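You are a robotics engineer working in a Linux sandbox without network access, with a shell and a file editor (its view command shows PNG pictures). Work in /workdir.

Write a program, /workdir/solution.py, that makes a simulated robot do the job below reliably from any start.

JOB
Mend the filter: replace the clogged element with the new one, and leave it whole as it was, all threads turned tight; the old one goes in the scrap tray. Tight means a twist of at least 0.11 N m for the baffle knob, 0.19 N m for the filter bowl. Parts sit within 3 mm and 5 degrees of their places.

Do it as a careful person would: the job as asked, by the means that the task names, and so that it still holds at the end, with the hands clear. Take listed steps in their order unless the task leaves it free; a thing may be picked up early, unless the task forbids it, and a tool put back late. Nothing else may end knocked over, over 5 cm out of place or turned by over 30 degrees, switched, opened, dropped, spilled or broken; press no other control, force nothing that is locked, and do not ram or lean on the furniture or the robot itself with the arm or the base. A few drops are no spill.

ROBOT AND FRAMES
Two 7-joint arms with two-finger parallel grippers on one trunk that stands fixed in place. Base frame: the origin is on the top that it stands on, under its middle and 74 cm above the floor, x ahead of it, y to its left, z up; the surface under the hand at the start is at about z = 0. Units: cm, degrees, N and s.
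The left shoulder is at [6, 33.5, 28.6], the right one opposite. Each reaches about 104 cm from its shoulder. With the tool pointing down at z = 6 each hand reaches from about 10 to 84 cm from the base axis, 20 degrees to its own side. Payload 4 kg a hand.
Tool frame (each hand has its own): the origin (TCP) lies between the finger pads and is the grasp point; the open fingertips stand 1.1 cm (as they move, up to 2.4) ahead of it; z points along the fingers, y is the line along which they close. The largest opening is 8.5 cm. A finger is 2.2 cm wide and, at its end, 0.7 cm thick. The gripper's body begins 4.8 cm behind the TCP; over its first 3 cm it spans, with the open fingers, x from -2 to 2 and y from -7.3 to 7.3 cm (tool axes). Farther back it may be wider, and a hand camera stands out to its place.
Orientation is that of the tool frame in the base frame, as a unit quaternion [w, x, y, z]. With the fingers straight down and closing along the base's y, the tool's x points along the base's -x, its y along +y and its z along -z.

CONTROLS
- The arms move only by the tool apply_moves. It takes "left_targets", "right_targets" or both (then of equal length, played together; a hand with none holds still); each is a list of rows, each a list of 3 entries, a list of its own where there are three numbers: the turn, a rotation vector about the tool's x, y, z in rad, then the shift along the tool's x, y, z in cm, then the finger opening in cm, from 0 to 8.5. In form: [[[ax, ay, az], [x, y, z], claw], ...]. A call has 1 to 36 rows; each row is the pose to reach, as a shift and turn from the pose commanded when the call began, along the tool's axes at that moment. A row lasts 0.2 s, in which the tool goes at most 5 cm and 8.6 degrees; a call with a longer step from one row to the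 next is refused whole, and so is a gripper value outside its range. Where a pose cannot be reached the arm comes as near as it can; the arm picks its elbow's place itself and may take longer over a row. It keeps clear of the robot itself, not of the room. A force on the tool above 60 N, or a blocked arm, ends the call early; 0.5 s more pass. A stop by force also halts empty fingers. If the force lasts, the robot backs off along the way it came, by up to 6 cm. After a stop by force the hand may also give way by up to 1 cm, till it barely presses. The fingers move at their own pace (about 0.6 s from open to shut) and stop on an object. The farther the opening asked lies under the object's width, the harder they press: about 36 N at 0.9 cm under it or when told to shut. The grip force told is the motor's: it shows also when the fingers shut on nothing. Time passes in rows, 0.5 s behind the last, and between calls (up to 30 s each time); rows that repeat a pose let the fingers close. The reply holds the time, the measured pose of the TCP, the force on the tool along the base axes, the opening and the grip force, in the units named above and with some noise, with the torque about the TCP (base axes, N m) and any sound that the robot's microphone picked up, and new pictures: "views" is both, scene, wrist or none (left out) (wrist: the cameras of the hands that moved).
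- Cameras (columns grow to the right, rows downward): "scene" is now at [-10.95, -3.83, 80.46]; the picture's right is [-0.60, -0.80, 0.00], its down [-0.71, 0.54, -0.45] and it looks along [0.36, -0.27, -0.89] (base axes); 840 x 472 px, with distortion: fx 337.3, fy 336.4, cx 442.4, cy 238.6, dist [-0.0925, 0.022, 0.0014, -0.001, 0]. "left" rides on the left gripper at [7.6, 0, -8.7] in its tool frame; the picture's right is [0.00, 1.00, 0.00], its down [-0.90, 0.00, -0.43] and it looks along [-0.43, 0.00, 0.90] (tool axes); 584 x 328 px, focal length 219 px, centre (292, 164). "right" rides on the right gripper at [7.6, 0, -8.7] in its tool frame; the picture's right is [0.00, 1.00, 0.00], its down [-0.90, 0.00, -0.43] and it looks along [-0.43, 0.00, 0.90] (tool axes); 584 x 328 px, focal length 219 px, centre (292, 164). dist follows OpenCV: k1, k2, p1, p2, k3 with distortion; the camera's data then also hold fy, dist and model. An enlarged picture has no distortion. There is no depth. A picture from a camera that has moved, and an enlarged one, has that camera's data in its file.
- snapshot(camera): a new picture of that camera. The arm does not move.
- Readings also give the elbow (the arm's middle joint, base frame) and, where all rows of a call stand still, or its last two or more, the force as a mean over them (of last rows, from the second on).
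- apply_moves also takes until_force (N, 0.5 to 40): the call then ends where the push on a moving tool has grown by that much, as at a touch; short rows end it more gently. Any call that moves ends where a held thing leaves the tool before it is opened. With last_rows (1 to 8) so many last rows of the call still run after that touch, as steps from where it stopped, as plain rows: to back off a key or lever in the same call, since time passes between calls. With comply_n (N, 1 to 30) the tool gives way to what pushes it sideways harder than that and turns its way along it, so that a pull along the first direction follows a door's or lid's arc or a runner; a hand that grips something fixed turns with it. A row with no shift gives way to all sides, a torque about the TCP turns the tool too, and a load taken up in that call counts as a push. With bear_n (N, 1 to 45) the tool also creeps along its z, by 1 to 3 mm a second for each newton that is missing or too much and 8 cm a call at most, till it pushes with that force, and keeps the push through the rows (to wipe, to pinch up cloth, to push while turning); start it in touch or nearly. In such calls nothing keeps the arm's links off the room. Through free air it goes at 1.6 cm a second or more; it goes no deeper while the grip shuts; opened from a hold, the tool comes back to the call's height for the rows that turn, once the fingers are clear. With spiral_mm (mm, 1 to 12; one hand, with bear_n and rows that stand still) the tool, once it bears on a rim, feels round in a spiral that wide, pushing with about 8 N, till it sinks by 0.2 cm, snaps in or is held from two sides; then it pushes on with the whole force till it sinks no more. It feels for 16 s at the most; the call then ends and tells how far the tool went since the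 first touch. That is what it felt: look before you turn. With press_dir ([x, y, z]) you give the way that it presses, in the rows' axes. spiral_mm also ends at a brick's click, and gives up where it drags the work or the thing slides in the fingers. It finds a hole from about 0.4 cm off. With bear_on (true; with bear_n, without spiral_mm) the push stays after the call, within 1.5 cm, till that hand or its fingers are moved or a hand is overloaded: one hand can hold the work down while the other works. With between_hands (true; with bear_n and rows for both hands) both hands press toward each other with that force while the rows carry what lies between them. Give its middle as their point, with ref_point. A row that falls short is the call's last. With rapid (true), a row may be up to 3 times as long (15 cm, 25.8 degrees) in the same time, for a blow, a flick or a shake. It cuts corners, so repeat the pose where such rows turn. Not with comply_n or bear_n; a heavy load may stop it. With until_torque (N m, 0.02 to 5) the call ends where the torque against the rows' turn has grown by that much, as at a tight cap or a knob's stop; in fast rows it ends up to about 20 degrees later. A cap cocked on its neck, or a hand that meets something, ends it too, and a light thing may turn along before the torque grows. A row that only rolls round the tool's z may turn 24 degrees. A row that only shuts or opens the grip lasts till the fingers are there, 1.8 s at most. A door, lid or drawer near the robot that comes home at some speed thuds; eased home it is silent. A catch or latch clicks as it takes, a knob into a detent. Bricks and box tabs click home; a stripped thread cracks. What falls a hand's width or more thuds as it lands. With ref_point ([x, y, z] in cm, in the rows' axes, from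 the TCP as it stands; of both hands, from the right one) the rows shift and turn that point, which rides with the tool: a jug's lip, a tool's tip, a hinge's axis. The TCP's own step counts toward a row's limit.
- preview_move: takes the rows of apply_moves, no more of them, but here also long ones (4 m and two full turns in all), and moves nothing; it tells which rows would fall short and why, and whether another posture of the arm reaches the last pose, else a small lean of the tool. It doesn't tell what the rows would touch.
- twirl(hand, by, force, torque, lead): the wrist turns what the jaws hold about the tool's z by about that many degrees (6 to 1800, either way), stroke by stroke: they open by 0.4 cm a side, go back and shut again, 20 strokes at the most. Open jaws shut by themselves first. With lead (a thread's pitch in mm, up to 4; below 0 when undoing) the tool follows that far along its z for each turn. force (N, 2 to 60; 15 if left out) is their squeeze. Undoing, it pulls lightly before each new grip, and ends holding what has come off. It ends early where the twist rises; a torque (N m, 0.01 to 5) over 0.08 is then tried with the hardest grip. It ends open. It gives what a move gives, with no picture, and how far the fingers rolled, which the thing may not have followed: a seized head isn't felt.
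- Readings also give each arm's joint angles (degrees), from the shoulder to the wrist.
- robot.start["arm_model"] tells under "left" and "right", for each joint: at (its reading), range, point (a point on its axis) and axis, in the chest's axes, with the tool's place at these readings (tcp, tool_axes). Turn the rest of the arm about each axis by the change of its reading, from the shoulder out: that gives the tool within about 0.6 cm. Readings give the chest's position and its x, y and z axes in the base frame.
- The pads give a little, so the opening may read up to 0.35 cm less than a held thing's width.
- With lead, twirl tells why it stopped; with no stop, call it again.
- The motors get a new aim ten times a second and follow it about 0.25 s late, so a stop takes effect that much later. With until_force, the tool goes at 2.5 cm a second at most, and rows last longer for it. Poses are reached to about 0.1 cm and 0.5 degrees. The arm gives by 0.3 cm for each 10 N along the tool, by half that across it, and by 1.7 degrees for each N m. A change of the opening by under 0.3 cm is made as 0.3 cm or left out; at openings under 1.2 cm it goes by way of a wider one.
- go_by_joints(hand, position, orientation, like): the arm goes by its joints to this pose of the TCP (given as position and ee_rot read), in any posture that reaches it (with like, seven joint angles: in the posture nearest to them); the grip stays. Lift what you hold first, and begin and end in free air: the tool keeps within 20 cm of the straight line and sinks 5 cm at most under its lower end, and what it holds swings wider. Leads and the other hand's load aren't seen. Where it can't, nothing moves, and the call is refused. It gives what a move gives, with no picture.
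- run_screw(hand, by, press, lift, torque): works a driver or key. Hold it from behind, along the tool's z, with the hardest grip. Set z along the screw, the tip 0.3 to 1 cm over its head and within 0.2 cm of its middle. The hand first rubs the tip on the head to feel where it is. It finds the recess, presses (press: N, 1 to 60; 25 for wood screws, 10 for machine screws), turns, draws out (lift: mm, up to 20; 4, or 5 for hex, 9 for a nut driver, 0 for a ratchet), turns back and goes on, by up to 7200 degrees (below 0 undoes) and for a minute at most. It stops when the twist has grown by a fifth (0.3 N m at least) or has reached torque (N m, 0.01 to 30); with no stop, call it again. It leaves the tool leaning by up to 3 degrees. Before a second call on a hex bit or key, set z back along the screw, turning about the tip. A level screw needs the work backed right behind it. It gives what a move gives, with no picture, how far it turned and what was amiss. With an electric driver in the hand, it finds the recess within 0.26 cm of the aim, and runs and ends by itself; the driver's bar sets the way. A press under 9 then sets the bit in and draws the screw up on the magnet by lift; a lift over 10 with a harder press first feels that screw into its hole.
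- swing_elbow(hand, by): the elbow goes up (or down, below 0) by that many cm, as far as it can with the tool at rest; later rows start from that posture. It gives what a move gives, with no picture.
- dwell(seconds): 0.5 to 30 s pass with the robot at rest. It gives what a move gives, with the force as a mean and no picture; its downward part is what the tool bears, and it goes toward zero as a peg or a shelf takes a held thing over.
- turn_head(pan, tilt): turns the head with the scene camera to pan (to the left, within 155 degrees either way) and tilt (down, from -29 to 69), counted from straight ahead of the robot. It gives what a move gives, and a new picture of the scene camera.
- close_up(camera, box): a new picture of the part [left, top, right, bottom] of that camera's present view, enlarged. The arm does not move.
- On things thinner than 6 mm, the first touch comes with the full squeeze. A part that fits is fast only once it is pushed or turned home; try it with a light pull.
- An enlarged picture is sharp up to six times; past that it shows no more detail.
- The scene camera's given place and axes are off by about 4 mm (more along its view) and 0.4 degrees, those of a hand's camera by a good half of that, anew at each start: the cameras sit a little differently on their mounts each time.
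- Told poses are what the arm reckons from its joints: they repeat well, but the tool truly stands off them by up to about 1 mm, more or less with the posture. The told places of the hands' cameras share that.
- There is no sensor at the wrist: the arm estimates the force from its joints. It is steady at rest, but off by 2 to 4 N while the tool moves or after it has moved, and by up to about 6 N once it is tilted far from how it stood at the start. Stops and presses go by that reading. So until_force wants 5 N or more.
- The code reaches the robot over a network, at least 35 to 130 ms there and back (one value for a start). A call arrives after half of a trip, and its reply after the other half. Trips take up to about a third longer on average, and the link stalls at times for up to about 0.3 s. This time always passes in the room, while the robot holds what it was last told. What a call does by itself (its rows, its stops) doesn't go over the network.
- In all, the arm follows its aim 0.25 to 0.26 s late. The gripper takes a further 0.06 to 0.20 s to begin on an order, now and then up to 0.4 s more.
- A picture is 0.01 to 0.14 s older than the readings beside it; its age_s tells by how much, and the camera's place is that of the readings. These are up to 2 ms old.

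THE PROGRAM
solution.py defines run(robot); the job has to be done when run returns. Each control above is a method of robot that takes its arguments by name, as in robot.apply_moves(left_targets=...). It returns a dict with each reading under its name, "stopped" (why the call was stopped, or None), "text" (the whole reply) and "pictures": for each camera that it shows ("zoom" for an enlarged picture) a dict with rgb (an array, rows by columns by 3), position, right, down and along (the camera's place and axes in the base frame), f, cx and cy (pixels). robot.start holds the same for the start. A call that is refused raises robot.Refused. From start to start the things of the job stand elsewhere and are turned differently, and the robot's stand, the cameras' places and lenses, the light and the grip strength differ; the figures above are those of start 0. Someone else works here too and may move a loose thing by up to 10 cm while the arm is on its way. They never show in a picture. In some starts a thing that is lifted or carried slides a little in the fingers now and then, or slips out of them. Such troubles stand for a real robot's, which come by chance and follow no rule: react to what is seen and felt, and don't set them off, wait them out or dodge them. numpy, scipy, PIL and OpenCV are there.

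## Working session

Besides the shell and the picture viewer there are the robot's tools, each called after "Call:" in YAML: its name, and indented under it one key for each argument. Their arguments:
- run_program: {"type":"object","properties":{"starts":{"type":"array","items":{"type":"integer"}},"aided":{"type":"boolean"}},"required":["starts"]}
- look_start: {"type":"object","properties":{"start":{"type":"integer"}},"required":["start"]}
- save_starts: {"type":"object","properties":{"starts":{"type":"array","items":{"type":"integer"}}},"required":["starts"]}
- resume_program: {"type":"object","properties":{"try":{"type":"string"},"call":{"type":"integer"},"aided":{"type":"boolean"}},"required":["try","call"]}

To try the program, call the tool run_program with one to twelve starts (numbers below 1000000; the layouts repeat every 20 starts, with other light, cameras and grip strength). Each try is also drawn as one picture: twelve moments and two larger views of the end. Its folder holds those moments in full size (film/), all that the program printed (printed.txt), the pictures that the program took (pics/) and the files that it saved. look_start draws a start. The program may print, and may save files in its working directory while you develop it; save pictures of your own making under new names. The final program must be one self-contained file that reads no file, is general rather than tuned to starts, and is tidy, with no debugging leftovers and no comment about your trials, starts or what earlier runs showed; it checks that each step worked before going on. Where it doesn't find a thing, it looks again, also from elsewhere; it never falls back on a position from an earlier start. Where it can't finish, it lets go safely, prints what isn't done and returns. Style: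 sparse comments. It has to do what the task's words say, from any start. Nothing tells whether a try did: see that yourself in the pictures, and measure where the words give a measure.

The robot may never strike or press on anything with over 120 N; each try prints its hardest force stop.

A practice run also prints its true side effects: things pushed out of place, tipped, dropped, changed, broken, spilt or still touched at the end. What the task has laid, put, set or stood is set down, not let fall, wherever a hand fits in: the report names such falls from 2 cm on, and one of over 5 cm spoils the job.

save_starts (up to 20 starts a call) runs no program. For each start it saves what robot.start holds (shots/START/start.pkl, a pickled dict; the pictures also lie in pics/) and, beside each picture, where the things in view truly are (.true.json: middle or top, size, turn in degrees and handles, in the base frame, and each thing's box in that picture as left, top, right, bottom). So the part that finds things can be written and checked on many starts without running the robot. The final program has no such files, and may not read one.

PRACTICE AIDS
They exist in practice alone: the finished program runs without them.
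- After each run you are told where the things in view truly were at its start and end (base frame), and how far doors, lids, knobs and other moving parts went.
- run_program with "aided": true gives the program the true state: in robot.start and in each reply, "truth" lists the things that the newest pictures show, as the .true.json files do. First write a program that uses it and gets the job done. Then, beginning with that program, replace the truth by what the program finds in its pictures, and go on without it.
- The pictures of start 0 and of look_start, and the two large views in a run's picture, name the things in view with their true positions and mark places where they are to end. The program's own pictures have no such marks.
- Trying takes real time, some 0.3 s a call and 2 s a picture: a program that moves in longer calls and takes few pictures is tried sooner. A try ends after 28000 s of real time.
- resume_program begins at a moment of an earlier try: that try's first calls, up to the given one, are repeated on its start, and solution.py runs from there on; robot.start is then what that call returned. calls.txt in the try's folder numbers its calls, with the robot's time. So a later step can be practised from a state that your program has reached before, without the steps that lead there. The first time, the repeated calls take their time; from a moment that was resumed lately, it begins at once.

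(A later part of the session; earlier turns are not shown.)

```bash
cd /workdir && ls && wc -l src/*.py && sed -n 1,420p src/ctl.py
```

```text
build.sh
dev
pics
runs
shots
solution.py
src
start0
  965 src/ctl.py
  416 src/vis.py
 1381 total


def attitude(yaw, lean):
    return Rotation.from_euler('ZY', [yaw, 180 + lean], degrees=True).as_matrix()


def upright_lean(axis):
    """The lean of the tool that stands up a load with this axis in the tool frame."""
    return np.degrees(np.arctan2(axis[0], -axis[2]))


def tip_depth(lean):
    """How far the lower corner of a fingertip lies under the TCP."""
    return TIPS * np.cos(np.radians(lean)) + 1.1 * abs(np.sin(np.radians(lean)))


class Aim(NamedTuple):
    """A pose of the tool and an opening. The yaw is not wrapped; a positive lean raises the hand's camera."""
    x: float
    y: float
    z: float
    yaw: float
    lean: float
    grip: float

    @property
    def point(self):
        return np.array(self[:3])

    @property
    def rotation(self):
        return attitude(self.yaw, self.lean)

    def but(self, **changes):
        return self._replace(**changes)

    def raised(self, height):
        return self.but(z=self.z + height)

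    def swung(self, angle, axis):
        """Turned about the upright line through a point."""
        arm = (self.point[:2] - axis) @ [1, 1j] * np.exp(1j * np.radians(angle))
        return self.but(x=axis[0] + arm.real, y=axis[1] + arm.imag, yaw=self.yaw + angle)


class Arm:
    """Moves one hand through aims given in the base frame, and minds what it holds."""

    def __init__(self, robot, hand):
        self.robot, self.hand = robot, hand
        self.side = 1 if hand == 'left' else -1
        self.shoulder = np.array([6.0, 33.5 * self.side, 28.6])
        self.reading = robot.start
        self.sounds = ''
        self.load = None  # the part carried
        self.hold = None  # its pose in the tool frame
        self.facing = defaultdict(float)  # how far each part has been turned; for the load, less the tool's yaw
        self.sync(8.5)

    def read(self, name):
        return np.array(self.reading[f'{self.hand}_{name}'], float)

    @property
    def position(self):
        return self.read('position')

    @property
    def rotation(self):
        return Rotation.from_quat(np.roll(self.read('ee_rot'), -1)).as_matrix()

    @property
    def gripping(self):
        return self.read('finger_force') > 6

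    @property
    def load_pose(self):
        return Pose(self.position + self.rotation @ self.hold.foot, self.rotation @ self.hold.axis)

    def note_load(self, part, pose):
        between_pads = self.rotation * [1, 0, 1]
        if not self.load:
            self.facing[part] -= self.aim.yaw
        self.load = part
        self.hold = Pose((pose.foot - self.position) @ between_pads, unit(pose.axis @ between_pads))
        if part.reversible and self.hold.axis[2] > 0:
            self.hold = Pose(self.hold.point(part.height), -self.hold.axis)

    def note_empty(self):
        if self.load:
            self.facing[self.load] += self.aim.yaw
        self.load = None

    def middle_yaw(self, point):
        """The yaw that leaves the last joint near the middle of its range."""
        return np.degrees(np.arctan2(point[1] - self.shoulder[1], point[0] - self.shoulder[0])) + 170 * self.side

    def sync(self, grip):
        """Take the measured pose for the commanded one."""
        self.commanded = rotation = self.rotation
        yaw = np.degrees(np.arctan2(-rotation[0, 1], rotation[1, 1]))
        leaned = attitude(yaw, 0).T @ rotation
        rough = self.middle_yaw(self.position) - self.side * self.read('joint angles')[6]
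        yaw += 360 * round((rough - yaw) / 360)
        self.aim = Aim(*self.position, yaw, np.degrees(np.arctan2(leaned[0, 2], leaned[2, 2])), grip)

    def path(self, aims, step, turn):
        rows, start = [], self.aim
        for aim in aims:
            change = np.subtract(aim, start)
            only_rolls = not change[[0, 1, 2, 4]].any() and aim.lean == 0
            most_turn = max(turn, 23) if only_rolls else turn
            count = int(np.ceil(max(np.linalg.norm(change[:3]) / step, np.hypot(*change[3:5]) / most_turn, 1)))
            rows += [Aim(*row[:5], aim.grip) for row in np.linspace(start, aim, count + 1)[1:]]
            start = aim
        return rows

    def targets(self, rows):
        return {f'{self.hand}_targets': [[Rotation.from_matrix(self.commanded.T @ row.rotation).as_rotvec().tolist(),
                                          ((row.point - self.aim.point) @ self.commanded).tolist(),
                                          float(row.grip)] for row in rows]}

    def reaches(self, aims):
        return 'fall short' not in self.robot.preview_move(**self.targets(self.path(aims, 15, 45)))['text']

    def move(self, *aims, step=4.5, **options):
        """Go through the aims. Returns whether the move was stopped."""
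        rows = self.path(aims, step, 8)
        while rows:
            batch, rows = rows[:36], rows[36:]
            self.reading = reply = self.robot.apply_moves(**self.targets(batch), views='none', **options)
            self.sounds += ' '.join(line for line in reply['text'].splitlines() if 'heard' in line)
            self.aim, self.commanded = batch[-1], batch[-1].rotation
            if reply['stopped'] or 'short' in reply['text'] or 'bear_n' in options:
                self.sync(self.aim.grip)
                break
        if self.load and not self.gripping:
            self.note_empty()
            raise Retry('it slipped out of the fingers')
        return bool(self.reading['stopped'])

    def go(self, *aims, **options):
        """A move through free air, which has to arrive. A small miss is made good."""
        goal = aims[-1]
        stopped = self.move(*aims, **options)
        if not stopped and 0.25 < np.linalg.norm(self.position - goal.point) < 2:
            self.sync(goal.grip)
            stopped = self.move(goal, **options)
        if stopped or not self.is_at(goal):
            raise Retry('the hand did not get there')

    def is_at(self, aim):
        turn = Rotation.from_matrix(self.rotation.T @ aim.rotation).magnitude()
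        return np.linalg.norm(self.position - aim.point) < 1 and turn < np.radians(8)

    def lower(self, goal, force, step, due=-np.inf):
        """Go down to the goal or to a touch, and tell whether there was one.

        A touch above the height where one is due counts only if it repeats.
        """
        touches = []
        while self.move(goal, step=step, until_force=force):
            z = self.position[2]
            if z < due or len(touches) > 3 or any(abs(z - earlier) < 0.25 for earlier in touches):
                return True
            touches.append(z)
            self.move(goal.but(z=z + 0.5))
        return False

    def follows_pull(self):
        """Whether what is gripped comes along with a light pull."""
        z = self.position[2]
        self.move(self.aim.but(z=z + 0.35))
        return self.position[2] - z > 0.18

    def go_by_joints(self, aim, like):
        quaternion = np.roll(Rotation.from_matrix(aim.rotation).as_quat(), 1)
        self.reading = self.robot.go_by_joints(hand=self.hand, position=aim.point.tolist(),
                                               orientation=quaternion.tolist(), like=like)
        self.sync(self.aim.grip)

    def gaps(self, aim, columns):
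        """For discs that stand for the hand and its load: their sideways gaps to upright columns, and their heights."""
        half = aim.grip / 2
        finger = [(-0.65, half + 0.4, TIPS, 0.6), (0.65, half + 0.4, TIPS, 0.6), (0, half + 1.1, -1, 1.3),
                  (0, half / 2 + 3.4, -3.5, 1.9)]
        discs = [(x, side * y, z, r) for x, y, z, r in finger for side in (-1, 1)]
        discs += [(0, 0, -5, 2), (0, 0, -8, 4.2), (0, 0, -16, 4.8), (0, 0, -24, 4.8), (0, 0, -31, 5),
                  (7.6, 0, -7.2, 3), (5, 0, -15, 4.8)]
        normals = [UP] * len(discs)
        if self.load:
            discs += [(*self.hold.point(z), self.load.radius) for z in np.linspace(0, self.load.top, 3)]
            normals += [self.hold.axis] * 3
        discs, slopes = np.array(discs), apart(normals @ aim.rotation.T, [0, 0])[:, None]
        centres, radii = aim.point + discs[:, :3] @ aim.rotation.T, discs[:, 3:]
        return cdist(centres[:, :2], columns[:, :2]) - radii, centres[:, 2:] - radii * slopes

    def room(self, aim, columns):
        beside, heights = self.gaps(aim, columns)
        return np.maximum(beside, heights - columns[:, 2]).min()


def frame(picture, points):
    """The box of a picture that holds these points."""
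    local = (points - picture['position']) @ np.transpose([picture[axis] for axis in ('right', 'down', 'along')])
    pixels = [picture['cx'], picture['cy']] + picture['f'] * local[:, :2] / np.maximum(local[:, 2:], 1)
    return np.clip([pixels.min(0), pixels.max(0)], 0, np.shape(picture['rgb'])[1::-1]).astype(int).ravel().tolist()


class Eyes:
    """The head's camera and that of the working hand."""

    def __init__(self, arm):
        self.arm, self.robot = arm, arm.robot
        self.first_picture, self.first_tool = self.robot.start['pictures'][arm.hand], (arm.position, arm.rotation)
        self.shift = np.zeros(3)  # of the hand's camera from its told place, in tool axes
        self.bench_box = self.scene_table = self.hand_table = None

    def face_bench(self):
        picture = self.robot.turn_head(pan=0, tilt=66)['pictures']['scene']
        self.bench_box = frame(picture, grid([-12, 52], [-36, 36], [0]))

    def scene(self):
        picture = self.robot.close_up(camera='scene', box=self.bench_box)['pictures']['zoom']
        view = View(picture, table=self.scene_table)
        self.scene_table = view.table
        return view

    def wide(self):
        picture = self.robot.snapshot(camera=self.arm.hand)['pictures'][self.arm.hand]
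        view = View(picture, self.arm.rotation @ self.shift, self.hand_table)
        self.hand_table = view.table
        return view

    def close(self, points):
        position, rotation = self.first_tool
        box = frame(self.first_picture, position + (points - self.arm.position) @ self.arm.rotation @ rotation.T)
        picture = self.robot.close_up(camera=self.arm.hand, box=box)['pictures']['zoom']
        return View(picture, self.arm.rotation @ self.shift, self.hand_table)


class Bench:
    """What stands on the table, as far as the pictures have shown it."""
    XS, YS = np.arange(-12, 66), np.arange(-48, 49)
    CELLS = grid(XS, YS)
    AREA = grid(np.arange(-12, 54, 0.4), np.arange(-44, 47, 0.4))

    def __init__(self):
        self.bare = np.zeros(len(self.CELLS), bool)  # in the newest pictures
        self.charted = self.bare.copy()  # once seen bare, or under a known thing
        self.axis, self.heading = None, None  # of the filter
        self.stack = {part: part.seat for part in (OLD, KNOB, BOWL, GUARD)}
        self.loose = {}
        self.tray, self.tray_seen = None, False

    @property
    def top(self):
        return max([STUD_TOP] + [foot + part.top for part, foot in self.stack.items()])

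    def depth(self, cells):
        """For each cell, how far inside the given ones it lies."""
        return ndimage.distance_transform_edt(cells.reshape(len(self.XS), -1)).ravel()

    def in_the_open(self, xy):
        """Whether these points lie off the large patches where the table has never been seen."""
        from_patches = self.depth(self.depth(~self.charted) < 4).reshape(len(self.XS), -1)
        return from_patches[tuple(np.round(xy - self.CELLS[0]).astype(int).T)] > 4

    def find_plate(self):
        self.heading = min(range(0, 180, 5), key=lambda heading:
                           self.charted[outside(self.CELLS, self.axis, heading, FILTER_BASE[0]) < 0].mean())

    def floor(self, xy, margin=0.0):
        """The height of what a thing at these points rests on: the table, the tray or the filter's base."""
        heights = [box[2] * (outside(xy, self.axis, self.heading, box) < margin) for box in FILTER_BASE]
        return np.max(heights + ([TRAY_FLOOR * (self.tray.outside(xy) < 0)] if self.tray else []), 0)

    def bears(self, part, xy):
        """Whether the part can rest at these points. Only an element finds room on the filter's head."""
        return (self.floor(xy, 0.6 * part.radius) < 1) | part.reversible

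    def spot(self, part, pose):
        xy = pose.point(part.height / 2)[:2]
        return np.r_[xy, self.floor(xy)]

    def around(self, part):
        return cdist(self.CELLS, outline(part, self.loose[part])[:, :2]).min(1) < 3

    def in_tray(self, part):
        pose = self.loose.get(part)
        return bool(self.tray and pose and self.tray.outside(pose.point(part.height / 2)[:2]) < -1)

    def chart(self, views):
        self.bare = np.zeros_like(self.bare)
        for view in views:
            table = view.sample(view.mask('table'), on_level(self.CELLS, 0))
            table *= apart(self.CELLS, view.eye) < 1.6 * view.eye[2]
            self.bare |= ndimage.median_filter(table.reshape(len(self.XS), -1), 3).ravel() > 0.5
        self.charted |= self.bare

    def update(self, views):
        """Take in new pictures, the most exact one first, and follow things that have been moved."""
        self.chart(views)
        tray = next((tray for tray in (find_tray(view, self.AREA) for view in views) if tray.score > 0.72), None)
        self.tray, self.tray_seen = tray or self.tray, tray is not None
        if self.tray_seen:
            self.charted |= tray.outside(self.CELLS) < 2.5
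        for part, pose in self.loose.items():
            if self.bare[apart(self.CELLS, pose.point(part.height / 2)).argmin()] and not self.in_tray(part):
                self.loose[part] = next((guess for guess in self.guesses(part, views, pose) if guess.score > 0.5), pose)

    def guesses(self, part, views, known):
        """Likely poses of a loose part, the best first. The filter's base has look-alikes, so it comes last."""
        near = apart(self.AREA, known.foot) < 12 if known else apart(self.AREA, self.axis) < 18
        area = self.AREA[near | self.in_the_open(self.AREA) | (self.floor(self.AREA, 2) > 0)]
        taken = [np.zeros(2), self.axis] + [pose.foot[:2] for other, pose in self.loose.items() if other is not part]
        area = area[cdist(area, taken).min(1) > 2.5]
        area = area[self.bears(part, area)]
        spots, on_base = np.c_[area, self.floor(area)], self.floor(area, 0.3) > TRAY_FLOOR
        found = []
        for view, (chosen, doubt) in product(views, ((~on_base, 0), (on_base, 0.25))):
            for pose in find_patches(view, part, spots[chosen], part.rests[:2]) if chosen.any() else []:
                pose.score -= doubt + (0.015 * min(apart(pose.foot, known.foot), 20) if known else 0)
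                found.append(pose)
        found.sort(key=lambda pose: -pose.score)
        middles = [pose.point(part.height / 2) for pose in found]
        return [pose for k, pose in enumerate(found) if all(apart(middles[k], other) > 3 for other in middles[:k])]

    def columns(self, without=None):
        """Tops of upright columns that the hand has to keep off. What is not known is taken to be tall."""
        unknown = self.depth(~self.charted)
        heights = np.minimum(5 + 2 * unknown, 27) * (unknown > 0)
        heights[(apart(self.CELLS, [0, 0]) < 10) & (heights > 0)] = 3.5
        for cells in [self.floor(self.CELLS, 2.5) > 0] + [self.around(part) for part in self.loose]:
            heights[cells] = 0
        heights = np.maximum(heights, self.floor(self.CELLS, 0.3))
        columns = [np.c_[self.CELLS, heights][heights > TRAY_FLOOR], [[*self.axis, STUD_TOP]]]
        parts = [(part, Pose(np.r_[self.axis, foot], UP)) for part, foot in self.stack.items()]
        parts += [(part, pose) for part, pose in self.loose.items() if part is not without]
        columns += [outline(part, pose, -inset) for part, pose in parts for inset in np.linspace(0, part.radius, 4)]
        if self.tray:
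            columns.append(on_level(self.AREA[np.abs(self.tray.outside(self.AREA) + 0.2) < 0.2], TRAY_SIZE[2]))
        return np.concatenate(columns)

    def free_spots(self, shoulder, count):
        """Roomy spots near the filter where the hand can stand upright, the best first."""
        room = np.maximum(self.depth(self.bare), np.minimum(0.7 * self.depth(self.charted), 5))
        for part, pose in self.loose.items():
            room = np.minimum(room, apart(self.CELLS, pose.point(part.height / 2)) - part.radius)
        if self.tray:
            room = np.minimum(room, self.tray.outside(self.CELLS))
        distance = apart(self.CELLS, self.axis)
        free = (room >= 4.5) & (distance > 11) & (self.CELLS[:, 0] > 11)
        free &= (apart(self.CELLS, [0, 0]) > 19) & (apart(self.CELLS, shoulder) > 30)
        merit = np.minimum(room, 8) - 0.15 * distance - 0.2 * np.maximum(distance - 18, 0)
        spots = []
        while free.any() and len(spots) < count:
            spots.append(np.r_[self.CELLS[free][merit[free].argmax()], 0.0])
            free &= apart(self.CELLS, spots[-1]) > 6
        return spots


class Job:
    def __init__(self, robot):
        self.robot = robot
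        self.arm = Arm(robot, 'right')
        self.eyes = Eyes(self.arm)
        self.bench = Bench()
        self.stroke = None  # least and greatest yaw for turning a part on the filter
        self.height_error = 0.0  # of what the hand's camera measures on the filter
        self.tried = []  # aims tried since the last one that worked

    # Getting about

    def route(self, goal, low=False):
        """Up, across and down to the goal, over whatever stands between. A low route rises only where it has to."""
        start, columns = self.arm.aim, self.bench.columns()
        length = max(apart(start, goal) / 2, np.hypot(start.yaw - goal.yaw, start.lean - goal.lean) / 12)
        aims = [Aim(*aim) for aim in np.linspace(start, goal, 2 + int(length))]

        def least(aim):
            beside, heights = self.arm.gaps(aim, columns)
            return min(aim.z + 2 + ((beside < 1.5 + low / 2) * columns[:, 2] - heights).max(), 34)
        needed = np.array([least(aim) if length > 1 else 0 for aim in aims])
        needed = np.maximum(needed[:-1], needed[1:]).clip(min(start.z, goal.z))
        if low:
            levels = np.minimum(np.maximum.accumulate(needed), np.maximum.accumulate(needed[::-1])[::-1]).round(1)
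        else:
            levels = np.full(len(needed), max(min(start.z, 26), goal.z, *needed))
        route = []
        for z, legs in groupby(range(len(levels)), levels.item):
            legs = list(legs)
            route += [aims[legs[0]].but(z=z), aims[legs[-1] + 1].but(z=z)]
        return route + [goal]

    def travel(self, goal):
        """Go to the goal. A load is carried low and slowly."""
        route, step = (self.route(goal, low=True), 2) if self.arm.load else (self.route(goal), 4.5)
        if self.arm.room(goal, self.bench.columns()) > 0.5:
            self.arm.go(*route, step=step)
        else:
            self.arm.go(*route[:-1], step=step)
            self.reach_down(goal)

    def choose(self, aims, misfit, without=None, sequel=lambda aim: []):
        """Of these low aims the best that can be reached, with the aims that follow it; None if there is none.

        A good one is roomy, has a small misfit and is near the usual yaw.
        """
        columns = self.bench.columns(without)

        def cost(aim):
            room = min(self.arm.room(each, columns) for each in [aim] + sequel(aim))
            crowding = -6 * min(room, 1.8) - 20 * min(room, 0.3)
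            repeats = sum(apart(aim, old) < 1.5 and abs((aim.yaw - old.yaw + 90) % 180 - 90) < 20 for old in self.tried)
            return misfit(aim) / 4 + abs(aim.yaw - WORK_YAW) / 60 + crowding + 20 * repeats

        def unfolded(aim):
            return np.linalg.norm(aim.point - 31 * aim.rotation[:, 2] - self.arm.shoulder) > 27
        aims = [aim for aim in aims if unfolded(aim) and abs(aim.yaw - self.arm.middle_yaw(aim)) < 155]
        aims.sort(key=cost)
```

```bash
cd /workdir && cat runs/035_start622/printed.txt | head -60; ls runs/035_start622/pics | tr '\n' ' ' | head -c 3000
```

```text
The bowl: it does not go on.
The bowl: it does not go on.
The bowl: it does not go on.
The bowl: it does not go on.
The bowl: it does not go on.
The bowl: it does not go on.
The bowl: it does not go on.
The bowl: it does not go on.
The bowl: it does not go on.
The bowl: it does not go on.
The bowl: it does not go on.
The bowl: it does not go on.
The bowl: it does not go on.
The bowl: it does not go on.
The bowl: it does not go on.
The bowl: it does not go on.
The bowl: it does not go on.
The bowl: it does not go on.
Stopped: the bowl keeps giving trouble. Not done: screw on the bowl, put back the guard, scrap the clogged element.
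000_left.json 000_left.png 000_right.json 000_right.png 000_scene.json 000_scene.png 005_scene.json 005_scene.png 006_zoom.json 006_zoom.png 008_right.json 008_right.png 011_zoom.json 011_zoom.png 013_zoom.json 013_zoom.png 014_right.json 014_right.png 015_zoom.json 015_zoom.png 018_zoom.json 018_zoom.png 029_zoom.json 029_zoom.png 030_right.json 030_right.png 031_zoom.json 031_zoom.png 035_zoom.json 035_zoom.png 043_zoom.json 043_zoom.png 074_zoom.json 074_zoom.png 075_right.json 075_right.png 076_zoom.json 076_zoom.png 085_zoom.json 085_zoom.png 093_zoom.json 093_zoom.png 144_zoom.json 144_zoom.png 145_right.json 145_right.png 146_zoom.json 146_zoom.png 153_zoom.json 153_zoom.png 160_zoom.json 160_zoom.png 170_zoom.json 170_zoom.png 173_right.json 173_right.png 174_zoom.json 174_zoom.png 178_zoom.json 178_zoom.png 185_right.json 185_right.png 186_zoom.json 186_zoom.png 189_zoom.json 189_zoom.png 195_right.json 195_right.png 196_zoom.json 196_zoom.png 199_zoom.json 199_zoom.png 202_zoom.json 202_zoom.png 205_zoom.json 205_zoom.png 212_zoom.json 212_zoom.png 227_zoom.json 227_zoom.png 238_zoom.json 238_zoom.png 243_right.json 243_right.png 244_zoom.json 244_zoom.png 247_zoom.json 247_zoom.png 253_zoom.json 253_zoom.png 258_zoom.json 258_zoom.png 383_zoom.json 383_zoom.png 388_right.json 388_right.png 389_zoom.json 389_zoom.png 392_zoom.json 392_zoom.png 398_zoom.json 398_zoom.png 402_zoom.json 402_zoom.png 420_zoom.json 420_zoom.png 425_zoom.json 425_zoom.png 443_zoom.json 443_zoom.png 448_zoom.json 448_zoom.png 466_zoom.json 466_zoom.png 471_zoom.json 471_zoom.png 488_zoom.json 488_zoom.png 493_zoom.json 493_zoom.png 510_zoom.json 510_zoom.png 515_zoom.json 515_zoom.png 533_zoom.json 533_zoom.png 538_zoom.json 538_zoom.png 555_zoom.json 555_zoom.png 560_zoom.json 560_zoom.png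 577_zoom.json 577_zoom.png 582_zoom.json 582_zoom.png 599_zoom.json 599_zoom.png 604_zoom.json 604_zoom.png 621_zoom.json 621_zoom.png 626_zoom.json 626_zoom.png 643_zoom.json 643_zoom.png 648_zoom.json 648_zoom.png 665_zoom.json 665_zoom.png 670_zoom.json 670_zoom.png 687_zoom.json 687_zoom.png 692_zoom.json 692_zoom.png 709_zoom.json 709_zoom.png 714_zoom.json 714_zoom.png 730_zoom.json 730_zoom.png 735_zoom.json 735_zoom.png 752_zoom.json 752_zoom.png 757_zoom.json 757_zoom.png 774_zoom.json 774_zoom.png 779_zoom.json 779_zoom.png 796_zoom.json 796_zoom.png 797_right.json 797_right.png 798_zoom.json 798_zoom.png 802_zoom.json 802_zoom.png 809_zoom.json 809_zoom.png 812_right.json 812_right.png 813_zoom.json 813_zoom.png 816_zoom.json 816_zoom.png 
```

```bash
cd /workdir && sed -n 420,965p src/ctl.py
```

```text
        aims.sort(key=cost)
        return next((aim for aim in aims[:20] + aims[20:200:3]
                     if self.arm.reaches(self.route(aim.raised(10)) + [aim] + sequel(aim))), None)

    def over_filter(self, z, yaw=WORK_YAW):
        return Aim(*self.bench.axis, z, yaw, 0, self.arm.aim.grip)

    def lookouts(self):
        grip = self.arm.aim.grip
        return ([self.over_filter(30, yaw) for yaw in (-240, -60)]
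                + [Aim(x, y, 32, -180, 0, grip) for x, y in ((30, 0), (24, 16), (32, -18))])

    def take_posture(self):
        """Give the arm the posture that leaves its wrist free to roll."""
        arm = self.arm
        arm.move(arm.aim.but(z=max(arm.aim.z, 30)), arm.aim.but(x=np.clip(arm.aim.x, 25, 38), z=42))
        for place in ((36, -14, 40), (24, -16, 38), (30, -6, 42), (40, -20, 42)):
            try:
                return arm.go_by_joints(Aim(*place, WORK_YAW, 0, arm.aim.grip), like=[10, 10, -30, 90, 8, 80, -20])
            except self.robot.Refused:
                continue
        raise Retry('the arm cannot take its working posture')

    def measure_stroke(self):
        middle = self.arm.middle_yaw(self.bench.axis)
        approach = self.route(self.over_filter(18))

        def limit(way):
            for span in range(160, 20, -20):
                roll = [self.over_filter(z, middle + way * (span + 10)) for z in (18, 10)]
                if self.arm.reaches(approach + roll):
                    return middle + way * span
            return middle + way * 20
        return limit(-1), limit(1)

    def free_wrist(self):
        """Find how far the wrist can roll over the filter. A leaned move may have cramped the posture."""
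        self.stroke = self.measure_stroke()
        if np.ptp(self.stroke) < 250:
            self.take_posture()
            self.stroke = self.measure_stroke()

    # Looking

    def survey(self):
        views = [self.eyes.wide(), self.eyes.scene()]
        self.bench.update(views)
        return views

    def prepare(self):
        left = Arm(self.robot, 'left')
        aside = Aim(34, 54, 41, left.middle_yaw((34, 54)) - min(left.read('joint angles')[6], 140), 0, 8.5)
        left.move(left.aim.but(z=max(left.aim.z, 36)), aside)
        self.take_posture()
        self.eyes.face_bench()
        scene = self.eyes.scene()
        self.bench.chart([scene])
        ahead = self.bench.AREA[self.bench.AREA[:, 0] > 6]
        rough, score = find_filter(scene, ahead)
        places = [rough] * bool(score > 0.3) + [(24, -4), (24, 10), (30, -14)]
        for place in places:
            self.arm.go(Aim(*place, 32, -240, 0, 8.5))
            view = self.eyes.wide()
            self.bench.chart([view])
            self.bench.axis, score = find_filter(view, ahead)
            if score > 0.3 and self.calibrate():
                break
        else:
            raise Unfinished('the filter cannot be found')
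        self.bench.find_plate()
        guesses = self.bench.guesses(NEW, self.survey() + [view, scene], None)
        if guesses:
            self.bench.loose[NEW] = guesses[0]
        self.height_error = np.clip((self.height_on_filter(GUARD) or GUARD.seat) - GUARD.seat, -0.25, 0.25)

    def calibrate(self):
        """Sight the guard from opposite sides. That gives the filter's axis and the hand camera's true place."""
        arm, foot = self.arm, np.r_[self.bench.axis, GUARD.seat]
        matrix, values = [0.05 * np.eye(5)[2:]], [np.zeros(3)]
        for yaw in (-240, -60):
            aim = Aim(*foot[:2], GUARD.seat + GUARD.top + HOVER, yaw, 0, 8.5)
            arm.go(aim.but(z=arm.aim.z, yaw=arm.aim.yaw), aim.but(z=arm.aim.z), aim)
            guess = Pose(foot, UP)
            view = self.eyes.close(outline(GUARD, guess, 1.8))
            ray, across = unit(guess.point(GUARD.top) - view.eye), view.axes[0]
            slides = [(across, 1.6, 0.08, 0), (np.cross(ray, across), 1.6, 0.08, 0), (ray, 1, 0.25, 0)]
            pose = fit(view, GUARD, guess, slides)
            if not shows(view, GUARD, pose):
                arm.go(aim.but(z=32))
                return False
            trust = np.eye(3) - 0.75 * np.outer(ray, ray)
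            matrix.append(trust @ np.c_[-X, -Y, arm.rotation])
            values.append(trust @ (GUARD.seat * UP - pose.foot))
            foot = np.r_[pose.foot[:2], GUARD.seat]
        solution = np.linalg.lstsq(np.concatenate(matrix), np.concatenate(values), rcond=None)[0]
        self.bench.axis, self.eyes.shift = solution[:2], solution[2:]
        return True

    def height_on_filter(self, part):
        """The height of the part's foot on the filter, or None if it isn't there."""
        self.travel(self.over_filter(max(part.seat + part.top, STUD_TOP - 1) + HOVER).but(grip=part.width + 2.2))
        guess = Pose(np.r_[self.bench.axis, part.seat + 0.7], UP)
        view = self.eyes.close(outline(part, guess, 1.2))
        pose = fit(view, part, guess, [(UP, 1.1, 0.06, 0), (view.axes[0], 0.2, 0.06, 0)])
        return pose.foot[2] - self.height_error if shows(view, part, pose) else None

    def hover_aim(self, part, pose):
        """Just over a part and posed for the grip or, where there is no room for that, higher and off the trunk."""
        spot, grip = self.bench.spot(part, pose), self.grip_aim(part, pose)
        z = spot[2] + part.top + HOVER
        if grip and self.arm.room(grip.but(z=z), self.bench.columns()) > 0.5:
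            return grip.but(z=z)
        x, y = unit(spot[:2]) * max(apart(spot, [0, 0]), 16)
        return self.route(Aim(x, y, z + 6, WORK_YAW, 0, part.width + 2.2))[-2]

    def locate(self, part):
        """Find a loose part and end hovering over it."""
        known = self.bench.loose.get(part)
        hover = known and self.hover_aim(part, known)
        for vantage in ([hover.but(z=max(hover.z, z)) for z in (16, 22)] if known else []) + self.lookouts():
            with suppress(Retry):
                self.travel(vantage)
            guesses = self.bench.guesses(part, self.survey(), known)
            likely = [guess for guess in guesses if guess.score > 0.6 * guesses[0].score] + [known] * bool(known)
            for guess in likely[:3]:
                pose = self.examine(part, guess)
                if pose:
                    return pose
        self.bench.loose.pop(part, None)
        raise Unfinished(f'the {part.name} cannot be found')

    def examine(self, part, guess):
        """Look closely at a place. Returns the part's pose if it is there."""
        known = self.bench.loose.copy()
        for _ in range(3):
            self.bench.loose[part] = guess
            try:
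                self.travel(self.hover_aim(part, guess))
            except Retry:
                break
            ends = Pose(guess.point(-1.5), guess.axis), Pose(guess.point(1.5), guess.axis)
            view = self.eyes.close(np.concatenate([outline(part, end, 2.5) for end in ends]))
            pose = fit_resting(view, part, guess, self.bench.spot(part, guess)[2])
            if not pose or not self.bench.bears(part, pose.point(part.height / 2)[:2]):
                break
            if apart(pose.point(part.height / 2), guess.point(part.height / 2)) < 1:
                self.bench.loose[part] = pose
                return pose
            guess = pose
        self.bench.loose = known
        return None

    def inspect_load(self):
        """See how the part now lies in the fingers, between which it can slide and pivot."""
        arm, part = self.arm, self.arm.load
        expected, (forward, across, along) = arm.load_pose, arm.rotation.T
        points = outline(part, expected, 1.0)
        view = self.eyes.close(np.r_[points, points - 2 * UP])
        stiff = part.height ** -0.5
        slides = [(forward, 0.9, 0.09, 0.2 * stiff), (along, 3, 0.12, 0.005), (across, 0, 0.06, 0)]
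        pose = fit(view, part, expected, slides, [(across, 20, 4, 0.01 * stiff)], sides=False)
        slid = np.linalg.norm(pose.point(part.height) - expected.point(part.height)) > 0.3
        if pose.score > 0.33 and (slid or pose.axis @ expected.axis < np.cos(np.radians(4))):
            arm.note_load(part, pose)

    # Taking and putting down

    def attitudes(self, lean=0.0):
        return product(range(-330, 91, 15), np.unique(np.clip(lean + np.array([0, -12, 12, -25, 25]), *LEANS)))

    def grip_aim(self, part, pose):
        """A grip on a standing part, with the camera on a side from which it can see it."""
        point, columns = self.bench.spot(part, pose) + part.grip_height * UP, self.bench.columns(part)

        def hidden(aim):
            sight = np.linspace(pose.point(part.height / 2), point + HOVER * UP + aim.rotation @ CAMERA, 10)
            return ((cdist(sight[:, :2], columns[:, :2]) < 0.7) & (sight[:, 2:] < columns[:, 2])).any()
        aims = [Aim(*point, yaw, lean, part.width + 2.2) for yaw, lean in self.attitudes()]
        return self.choose(aims, lambda aim: abs(aim.lean) + 30 * hidden(aim), part)

    def righting_aim(self, part, pose):
        """A grip on a fallen part, leaned toward its top so that the wrist can then stand it up."""
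        aims, shifts = [], (0, -0.2, 0.2) if part.height > part.radius else (0,)
        floor = self.bench.spot(part, pose)[2]
        yaws = pose.heading + grid(range(-540, 181, 180), (0, -25, 25)).sum(1) if pose.lying else range(-330, 91, 30)
        for yaw, lean, shift in product(yaws, (-40, -35, -25, -12, 0, 12, 25, 40, 50), shifts):
            waist, along = pose.point(part.waist + shift * part.height), attitude(yaw, lean)[:, 2]
            back = max(1, (waist[2] - floor - tip_depth(lean) - 0.15) / along[2])
            aims.append(Aim(*(waist - back * along), yaw, lean, 2 * part.radius + 2.2))

        def misfit(aim):
            axis = pose.axis @ aim.rotation
            lean = upright_lean(-axis if part.reversible and axis[2] > 0 else axis)
            short = 0 if part is OLD else max(lean - LEANS[1], LEANS[0] - lean, 0)
            off_waist = apart(aim.point + aim.rotation[:, 2], pose.point(part.waist))
            return short + 30 * (short > part.steady - 3) + abs(aim.lean) / 3 + 40 * abs(axis[1]) + 5 * off_waist
        return self.choose(aims, misfit, part)

    def placing(self, spot, yaw, lean):
        """The aim that rests the load on a spot."""
        rotation = attitude(yaw, lean)
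        held = Pose(rotation @ self.arm.hold.foot, rotation @ self.arm.hold.axis)
        foot = resting(self.arm.load, spot, held.tilt, held.heading).foot
        return Aim(*(foot - held.foot), yaw, lean, self.arm.aim.grip)

    def plan_placing(self, spots):
        """The spot and aim that stand the load up or, if the wrist cannot lean that far, lay it ready for that."""
        part, best, next_leans = self.arm.load, upright_lean(self.arm.hold.axis), []
        if not LEANS[0] - part.steady < best < LEANS[1] + part.steady:
            next_leans = [LEANS[0] + 5 if best > 0 else LEANS[1] - 10] * (part is not OLD)
            best -= part.rests[1] * np.sign(best)
        ranks = {self.placing(spot, *way): rank for rank, spot in enumerate(spots) for way in self.attitudes(best)}
        goal = self.choose(ranks, lambda aim: abs(aim.lean - best) + 6 * ranks[aim],
                           sequel=lambda aim: [aim.but(lean=lean) for lean in next_leans])
        if not goal:
            raise Retry('there is no place for it within reach')
        return spots[ranks[goal]], goal

    def reach_down(self, goal):
        self.arm.go(goal.but(z=self.arm.aim.z))
        if self.arm.lower(goal, force=6, step=0.5) or not self.arm.is_at(goal):
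            raise Retry('the fingers cannot get down to it')

    def check_grip(self, part):
        if not (self.arm.gripping and part.width - 0.5 < self.arm.read('gripper_width') < 2 * part.radius + 0.15):
            raise Retry('the fingers did not close on it')

    def grasp(self, part, pose):
        self.arm.move(self.arm.aim.but(grip=part.squeeze))
        self.check_grip(part)
        self.arm.note_load(part, pose)

    def let_go(self, part):
        arm = self.arm
        arm.note_empty()
        eased = arm.aim.but(z=arm.position[2])
        width = max(part.width, arm.read('gripper_width') * arm.gripping)
        arm.move(eased, eased.but(grip=min(width + 1.2, 8.5)))

    def shove(self, part, pose):
        """Slide a part into the open with the shut fingertips. Returns whether there was a way to."""
        spot, columns = self.bench.spot(part, pose), self.bench.columns(part)
        ends = {}
        for turn, yaw, lean in product(range(0, 360, 180 if pose.lying else 45), range(-330, 91, 30), (-30, 0, 20, 40)):
            way, along = attitude(pose.heading + turn, 0)[:, 0], attitude(yaw, lean)[:, 2]
            behind = spot - (max(part.top / 2, part.radius) + 2) * way - TIPS * along * [1, 1, 0]
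            if way @ along > -0.1 and apart(columns, spot + 7 * way).min() > part.radius + 0.5:
                start = Aim(*behind + (tip_depth(lean) + 0.3) * UP, yaw, lean, 0)
                ends[start] = Aim(*start.point + 9 * way, yaw, lean, 0)
        start = self.choose(ends, lambda aim: abs(aim.lean) / 3, part, lambda aim: [ends[aim]])
        if not start or self.arm.room(start, columns) < 0:
            return False
        self.tried.append(start)
        self.travel(start.raised(2 * part.radius + 3))
        self.reach_down(start)
        self.arm.move(ends[start], step=0.5, until_force=12)
        self.arm.move(start)
        return True

    def make_room(self, part, pose):
        """Park elsewhere a part that stands close to this fallen one. Returns whether there was one."""
        for other, near in self.bench.loose.items():
            gap = apart(outline(part, pose), near.foot).min() - other.radius
            if other is not part and gap < 2.5 and near.tilt < 10 and not self.bench.in_tray(other):
                self.handle(other, self.park)
                return True
        return False

    def pick_up(self, part):
        arm, bench = self.arm, self.bench
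        pose = self.locate(part)
        fallen = pose.tilt > 10
        goal = (self.righting_aim if fallen else self.grip_aim)(part, pose)
        tight = not goal or (fallen and arm.room(goal, bench.columns(part)) < -0.2)
        if tight or sum(apart(goal, aim) < 3 for aim in self.tried) > 1:
            if part is OLD and bench.in_tray(part):
                raise Unfinished('the clogged element is wedged in the tray')
            if (fallen and self.make_room(part, pose)) or self.shove(part, pose) or not goal:
                raise Retry('the fingers had no room round it')
        self.tried.append(goal)
        if fallen or apart(goal, arm.aim) > 1.5 or goal[3:] != arm.aim[3:]:
            self.travel(goal.but(z=bench.spot(part, pose)[2] + max(part.top, 2 * part.radius) + HOVER))
        self.reach_down(goal)
        self.grasp(part, pose)
        if arm.lower(arm.aim.raised(3), force=15, step=0.5):
            self.let_go(part)
            raise Retry('it cannot be lifted')
        self.tried.clear()
        bench.charted |= bench.around(part)
        del bench.loose[part]
        self.inspect_load()

    def set_down(self, spots):
        """Lower the load onto one of the spots till it rests, let go and rise clear of it."""
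        arm, part = self.arm, self.arm.load
        spot, goal = self.plan_placing(spots)
        self.tried.append(goal)
        self.travel(goal.raised(3.5))
        self.inspect_load()
        goal = self.placing(spot, goal.yaw, goal.lean)
        lowest = spot[2] + tip_depth(goal.lean) - 0.2
        due = max(goal.z, lowest) + 0.5
        arm.go(goal.but(z=arm.aim.z))
        arm.lower(goal.but(z=max(goal.z - 0.8, lowest)), force=5, step=0.25, due=due)
        if arm.position[2] > due + 0.5:
            raise Retry('something is in the way under it')
        self.tried.clear()
        held = arm.load_pose
        self.let_go(part)
        self.bench.loose[part] = resting(part, spot, 0 if held.tilt < 60 else part.rests[1], held.heading)
        arm.go(arm.aim.but(z=spot[2] + part.top + HOVER), step=1.5)

    def park(self, part):
        self.survey()
        self.set_down(self.bench.free_spots(self.arm.shoulder, 6))
        if not self.examine(part, self.bench.loose[part]):
            self.locate(part)

    def scrap(self, part):
        bench = self.bench
        for vantage in ([self.plan_placing([bench.tray.spot])[1].raised(8)] if bench.tray else []) + self.lookouts():
            self.travel(vantage)
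            self.survey()
            if bench.tray_seen:
                break
        else:
            raise Unfinished('the scrap tray cannot be found')
        self.set_down([bench.tray.spot])
        self.locate(part)
        if not bench.in_tray(part):
            raise Retry('it is not in the tray')

    # Work on the filter

    def regrip(self, part, foot, yaw):
        """Open a little, roll to the yaw on the filter's axis, and grip again."""
        arm = self.arm
        eased = arm.aim.but(z=arm.position[2])
        centred = self.over_filter(foot + part.grip_height, eased.yaw).but(grip=part.width + 1.2)
        arm.move(eased, eased.but(grip=centred.grip))
        arm.go(centred, centred.but(yaw=yaw))
        arm.move(arm.aim.but(grip=part.squeeze))
        self.check_grip(part)

    def take_off(self, part):
        arm, bench = self.arm, self.bench
        foot = bench.stack[part]
        yaw = self.stroke[0] if part.pitch else WORK_YAW
        hover = self.over_filter(bench.top + HOVER, yaw).but(grip=part.width + 2.2)
        self.travel(hover)
        self.reach_down(hover.but(z=foot + part.grip_height))
        if part.pitch:
            self.unscrew(part)
        else:
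            self.grasp(part, Pose(np.r_[bench.axis, foot], UP))
            if arm.move(arm.aim.raised(2.5), step=0.3, until_force=40) and not arm.follows_pull():
                self.let_go(part)
                raise Retry('it does not come off')
        del bench.stack[part]
        arm.go(arm.aim.raised(bench.top + 2.5 - arm.load_pose.foot[2]), step=1.2)
        self.inspect_load()

    def unscrew(self, part):
        arm, (low, high) = self.arm, self.stroke
        rise = part.pitch * (high - low) / 360
        for foot in np.arange(self.bench.stack[part], part.seat + part.play + 4 * part.pitch, rise):
            foot = min(foot, part.seat + part.play + 0.1)
            self.regrip(part, foot, low)
            gripped = arm.aim
            arm.move(gripped.but(yaw=high))
            if arm.follows_pull() and not arm.move(arm.aim.raised(0.8), step=0.15, until_force=7):
                arm.note_load(part, Pose(np.r_[self.bench.axis, foot + arm.position[2] - gripped.z], UP))
                return
        raise Retry('it does not come unscrewed')

    def put_on(self, part):
        """Lower the load over the stud or what is on it, till it rests there."""
        arm, bench = self.arm, self.bench
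        turn = (180 - arm.facing[part] - WORK_YAW) % 360 - 180 if part is GUARD else 0
        yaw = np.clip(WORK_YAW + turn, *self.stroke)
        self.travel(self.placing(np.r_[bench.axis, bench.top + 2.5], yaw, upright_lean(arm.hold.axis)))
        self.inspect_load()
        poised = self.placing(np.r_[bench.axis, bench.top + 0.6], yaw, upright_lean(arm.hold.axis))
        arm.go(poised.but(z=arm.aim.z), poised, step=1)
        x, y = 2 * poised.point[:2] - arm.position[:2]
        seated = poised.but(x=x, y=y).raised(part.seat - bench.top - 0.6)
        due = seated.z + part.play + (0.25 if part.pitch else 0.2 * part.height)
        arm.move(seated.but(z=poised.z))
        for _ in range(3):
            arm.lower(seated.raised(-0.5), force=5, step=0.2, due=due)
            if arm.position[2] < due:
                bench.stack[part] = part.seat + part.play
                return
            arm.move(arm.aim, arm.aim, bear_n=8, spiral_mm=4, press_dir=(-UP @ arm.commanded).tolist())
            seated = seated.but(x=arm.aim.x, y=arm.aim.y)
        raise Retry('it does not go on')

    def screw_on(self, part):
        """Turn the part down, stroke by stroke, till the twists' excess over tight adds up to more than noise."""
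        arm, (low, high) = self.arm, self.stroke
        axis, pressed = arm.load_pose.foot[:2], arm.aim.raised(-0.2)
        first_stroke = [pressed.swung(-angle, axis) for angle in np.arange(8, pressed.yaw - low, 8)]
        arm.move(pressed, *first_stroke, until_torque=0.35)
        turned, excess = pressed.yaw - arm.aim.yaw, 0
        self.let_go(part)
        while turned < 360 * (part.play / part.pitch + 8):
            self.regrip(part, part.seat + max(0, part.play + part.pitch * (1 - turned / 360)), high)
            pressed = arm.aim.raised(-0.2)
            if not excess:
                arm.move(pressed, pressed.but(yaw=low + 21), until_torque=0.3)
            excess = max(0, excess + min(self.feel_twist(part, pressed) - part.tight, 0.2))
            turned += high - arm.aim.yaw
            if excess > 0.3:
                return
        raise Retry('it does not turn tight')

    def feel_twist(self, part, aim):
        """Turn a little farther and let go. The drop in torque is the twist, free of the reading's offset."""
        arm = self.arm
        arm.move(*[aim.but(yaw=arm.aim.yaw - angle) for angle in (0, 7, 14, 21)])
        loaded = arm.read('wrist_torque')[2]
        self.let_go(part)
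        return loaded - arm.read('wrist_torque')[2]

    def snap_on(self, part):
        """Press the guard home with the shut fingertips, beside the bowl's drain."""
        arm, bench = self.arm, self.bench
        self.let_go(part)
        if 'snap' in arm.sounds:
            return
        above = self.over_filter(bench.top + TIPS + 2.5, arm.aim.yaw)
        x, y = bench.axis + 1.7 * above.rotation[:2, 1]
        tips = above.but(x=x, y=y, grip=0)
        arm.go(arm.aim.but(z=above.z), above, above.but(grip=0), tips, step=2)
        home = tips.but(z=part.seat + part.top + TIPS)
        arm.lower(home, force=6, step=0.3, due=home.z + 0.6)
        while 'snap' not in arm.sounds and arm.read('wrist_force')[2] < 42 and arm.aim.z > home.z - 1.8:
            arm.move(tips.but(z=arm.aim.z - 0.25))
        arm.go(tips)
        if 'snap' not in arm.sounds:
            hover = above.but(grip=part.width + 2.2)
            arm.go(hover)
            self.reach_down(hover.but(z=part.seat + part.grip_height))
            self.regrip(part, part.seat, hover.yaw)
            loose = arm.follows_pull()
            self.let_go(part)
            if loose:
                raise Retry('it has not snapped on')

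    def mount(self, part):
        if abs(upright_lean(self.arm.hold.axis)) > 20:
            self.park(part)
            raise Retry('it was askew in the fingers')
        self.free_wrist()
        self.arm.sounds = ''
        self.put_on(part)
        if part.pitch:
            self.screw_on(part)
        elif part is GUARD:
            self.snap_on(part)
        else:
            self.let_go(part)
        foot = self.height_on_filter(part)
        if foot is None or foot > part.seat + 0.25:
            raise Retry('it is not on its seat')
        self.bench.stack[part] = part.seat

    def handle(self, part, action):
        """Take the part from wherever it is and do the action with it, trying again after a trouble."""
        troubled = False
        for _ in range(18):
            try:
                if troubled:
                    self.recover(part)
                if not self.arm.load:
                    self.free_wrist()
                    (self.take_off if part in self.bench.stack else self.pick_up)(part)
                return action(part)
            except (Retry, self.robot.Refused) as trouble:
                print(f'The {part.name}: {trouble}.')
                troubled = True
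        raise Unfinished(f'the {part.name} keeps giving trouble')

    def recover(self, part):
        """Back off, and see where the part is."""
        arm, bench = self.arm, self.bench
        distance = apart(arm.position, bench.axis)
        if arm.load:
            bench.stack.pop(part, None)
            arm.move(arm.aim.raised(max(2, (bench.top if distance < 4 else 3) + 2.5 - arm.load_pose.foot[2])), step=1.2)
            if apart(arm.aim, arm.shoulder) < 24:
                self.travel(self.route(arm.aim.but(x=32))[-2])
            return self.inspect_load()
        self.let_go(part)
        arm.move(arm.aim.but(z=max(arm.aim.z, part.seat * (distance < 4) + part.top + HOVER + 1.5)), step=1.5)
        if part not in bench.stack:
            bench.loose.setdefault(part, Pose(arm.position * [1, 1, 0], UP))
        if distance < 10 and (part is GUARD or GUARD not in bench.stack):
            bench.stack.pop(part, None)
            foot = self.height_on_filter(part)
            if foot is not None:
                bench.stack[part] = foot
            if foot is not None or part in bench.loose and apart(bench.loose[part].foot, bench.axis) < 4:
                bench.loose.pop(part, None)

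    def still_scrapped(self):
        self.travel(self.over_filter(28))
        self.survey()
        return self.bench.in_tray(OLD)

    def withdraw(self):
        """Stand a held part on the table, and lift the hand clear."""
        for _ in range(3):
            try:
                if self.arm.load:
                    part = self.arm.load
                    self.recover(part)
                    self.park(part)
                clear = self.arm.aim.but(grip=min(self.arm.read('gripper_width') + 1.2, 8.5))
                self.arm.move(clear, clear.but(z=max(clear.z, 28)))
                return
            except (Retry, Unfinished, self.robot.Refused) as trouble:
                print(f'While letting go: {trouble}.')


def run(robot):
    job = Job(robot)
    steps = [('take off', GUARD, job.park), ('unscrew', BOWL, job.park), ('unscrew', KNOB, job.park),
             ('take out', OLD, job.scrap), ('put in', NEW, job.mount), ('screw on', KNOB, job.mount),
             ('screw on', BOWL, job.mount), ('put back', GUARD, job.mount), ('scrap', OLD, job.scrap)]
    try:
        job.prepare()
        while steps:
            verb, part, action = steps[0]
            try:
                if verb != 'scrap' or not job.still_scrapped():
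                    job.handle(part, action)
            except Unfinished:
                # Losing the old element is no reason to leave the filter in pieces.
                if verb != 'take out' or part in job.bench.stack or job.arm.load:
                    raise
            del steps[0]
        print('The filter is mended.')
    except (Retry, Unfinished, robot.Refused) as reason:
        print(f'Stopped: {reason}. Not done:', ', '.join(f'{verb} the {part.name}' for verb, part, _ in steps) + '.')
    job.withdraw()
```

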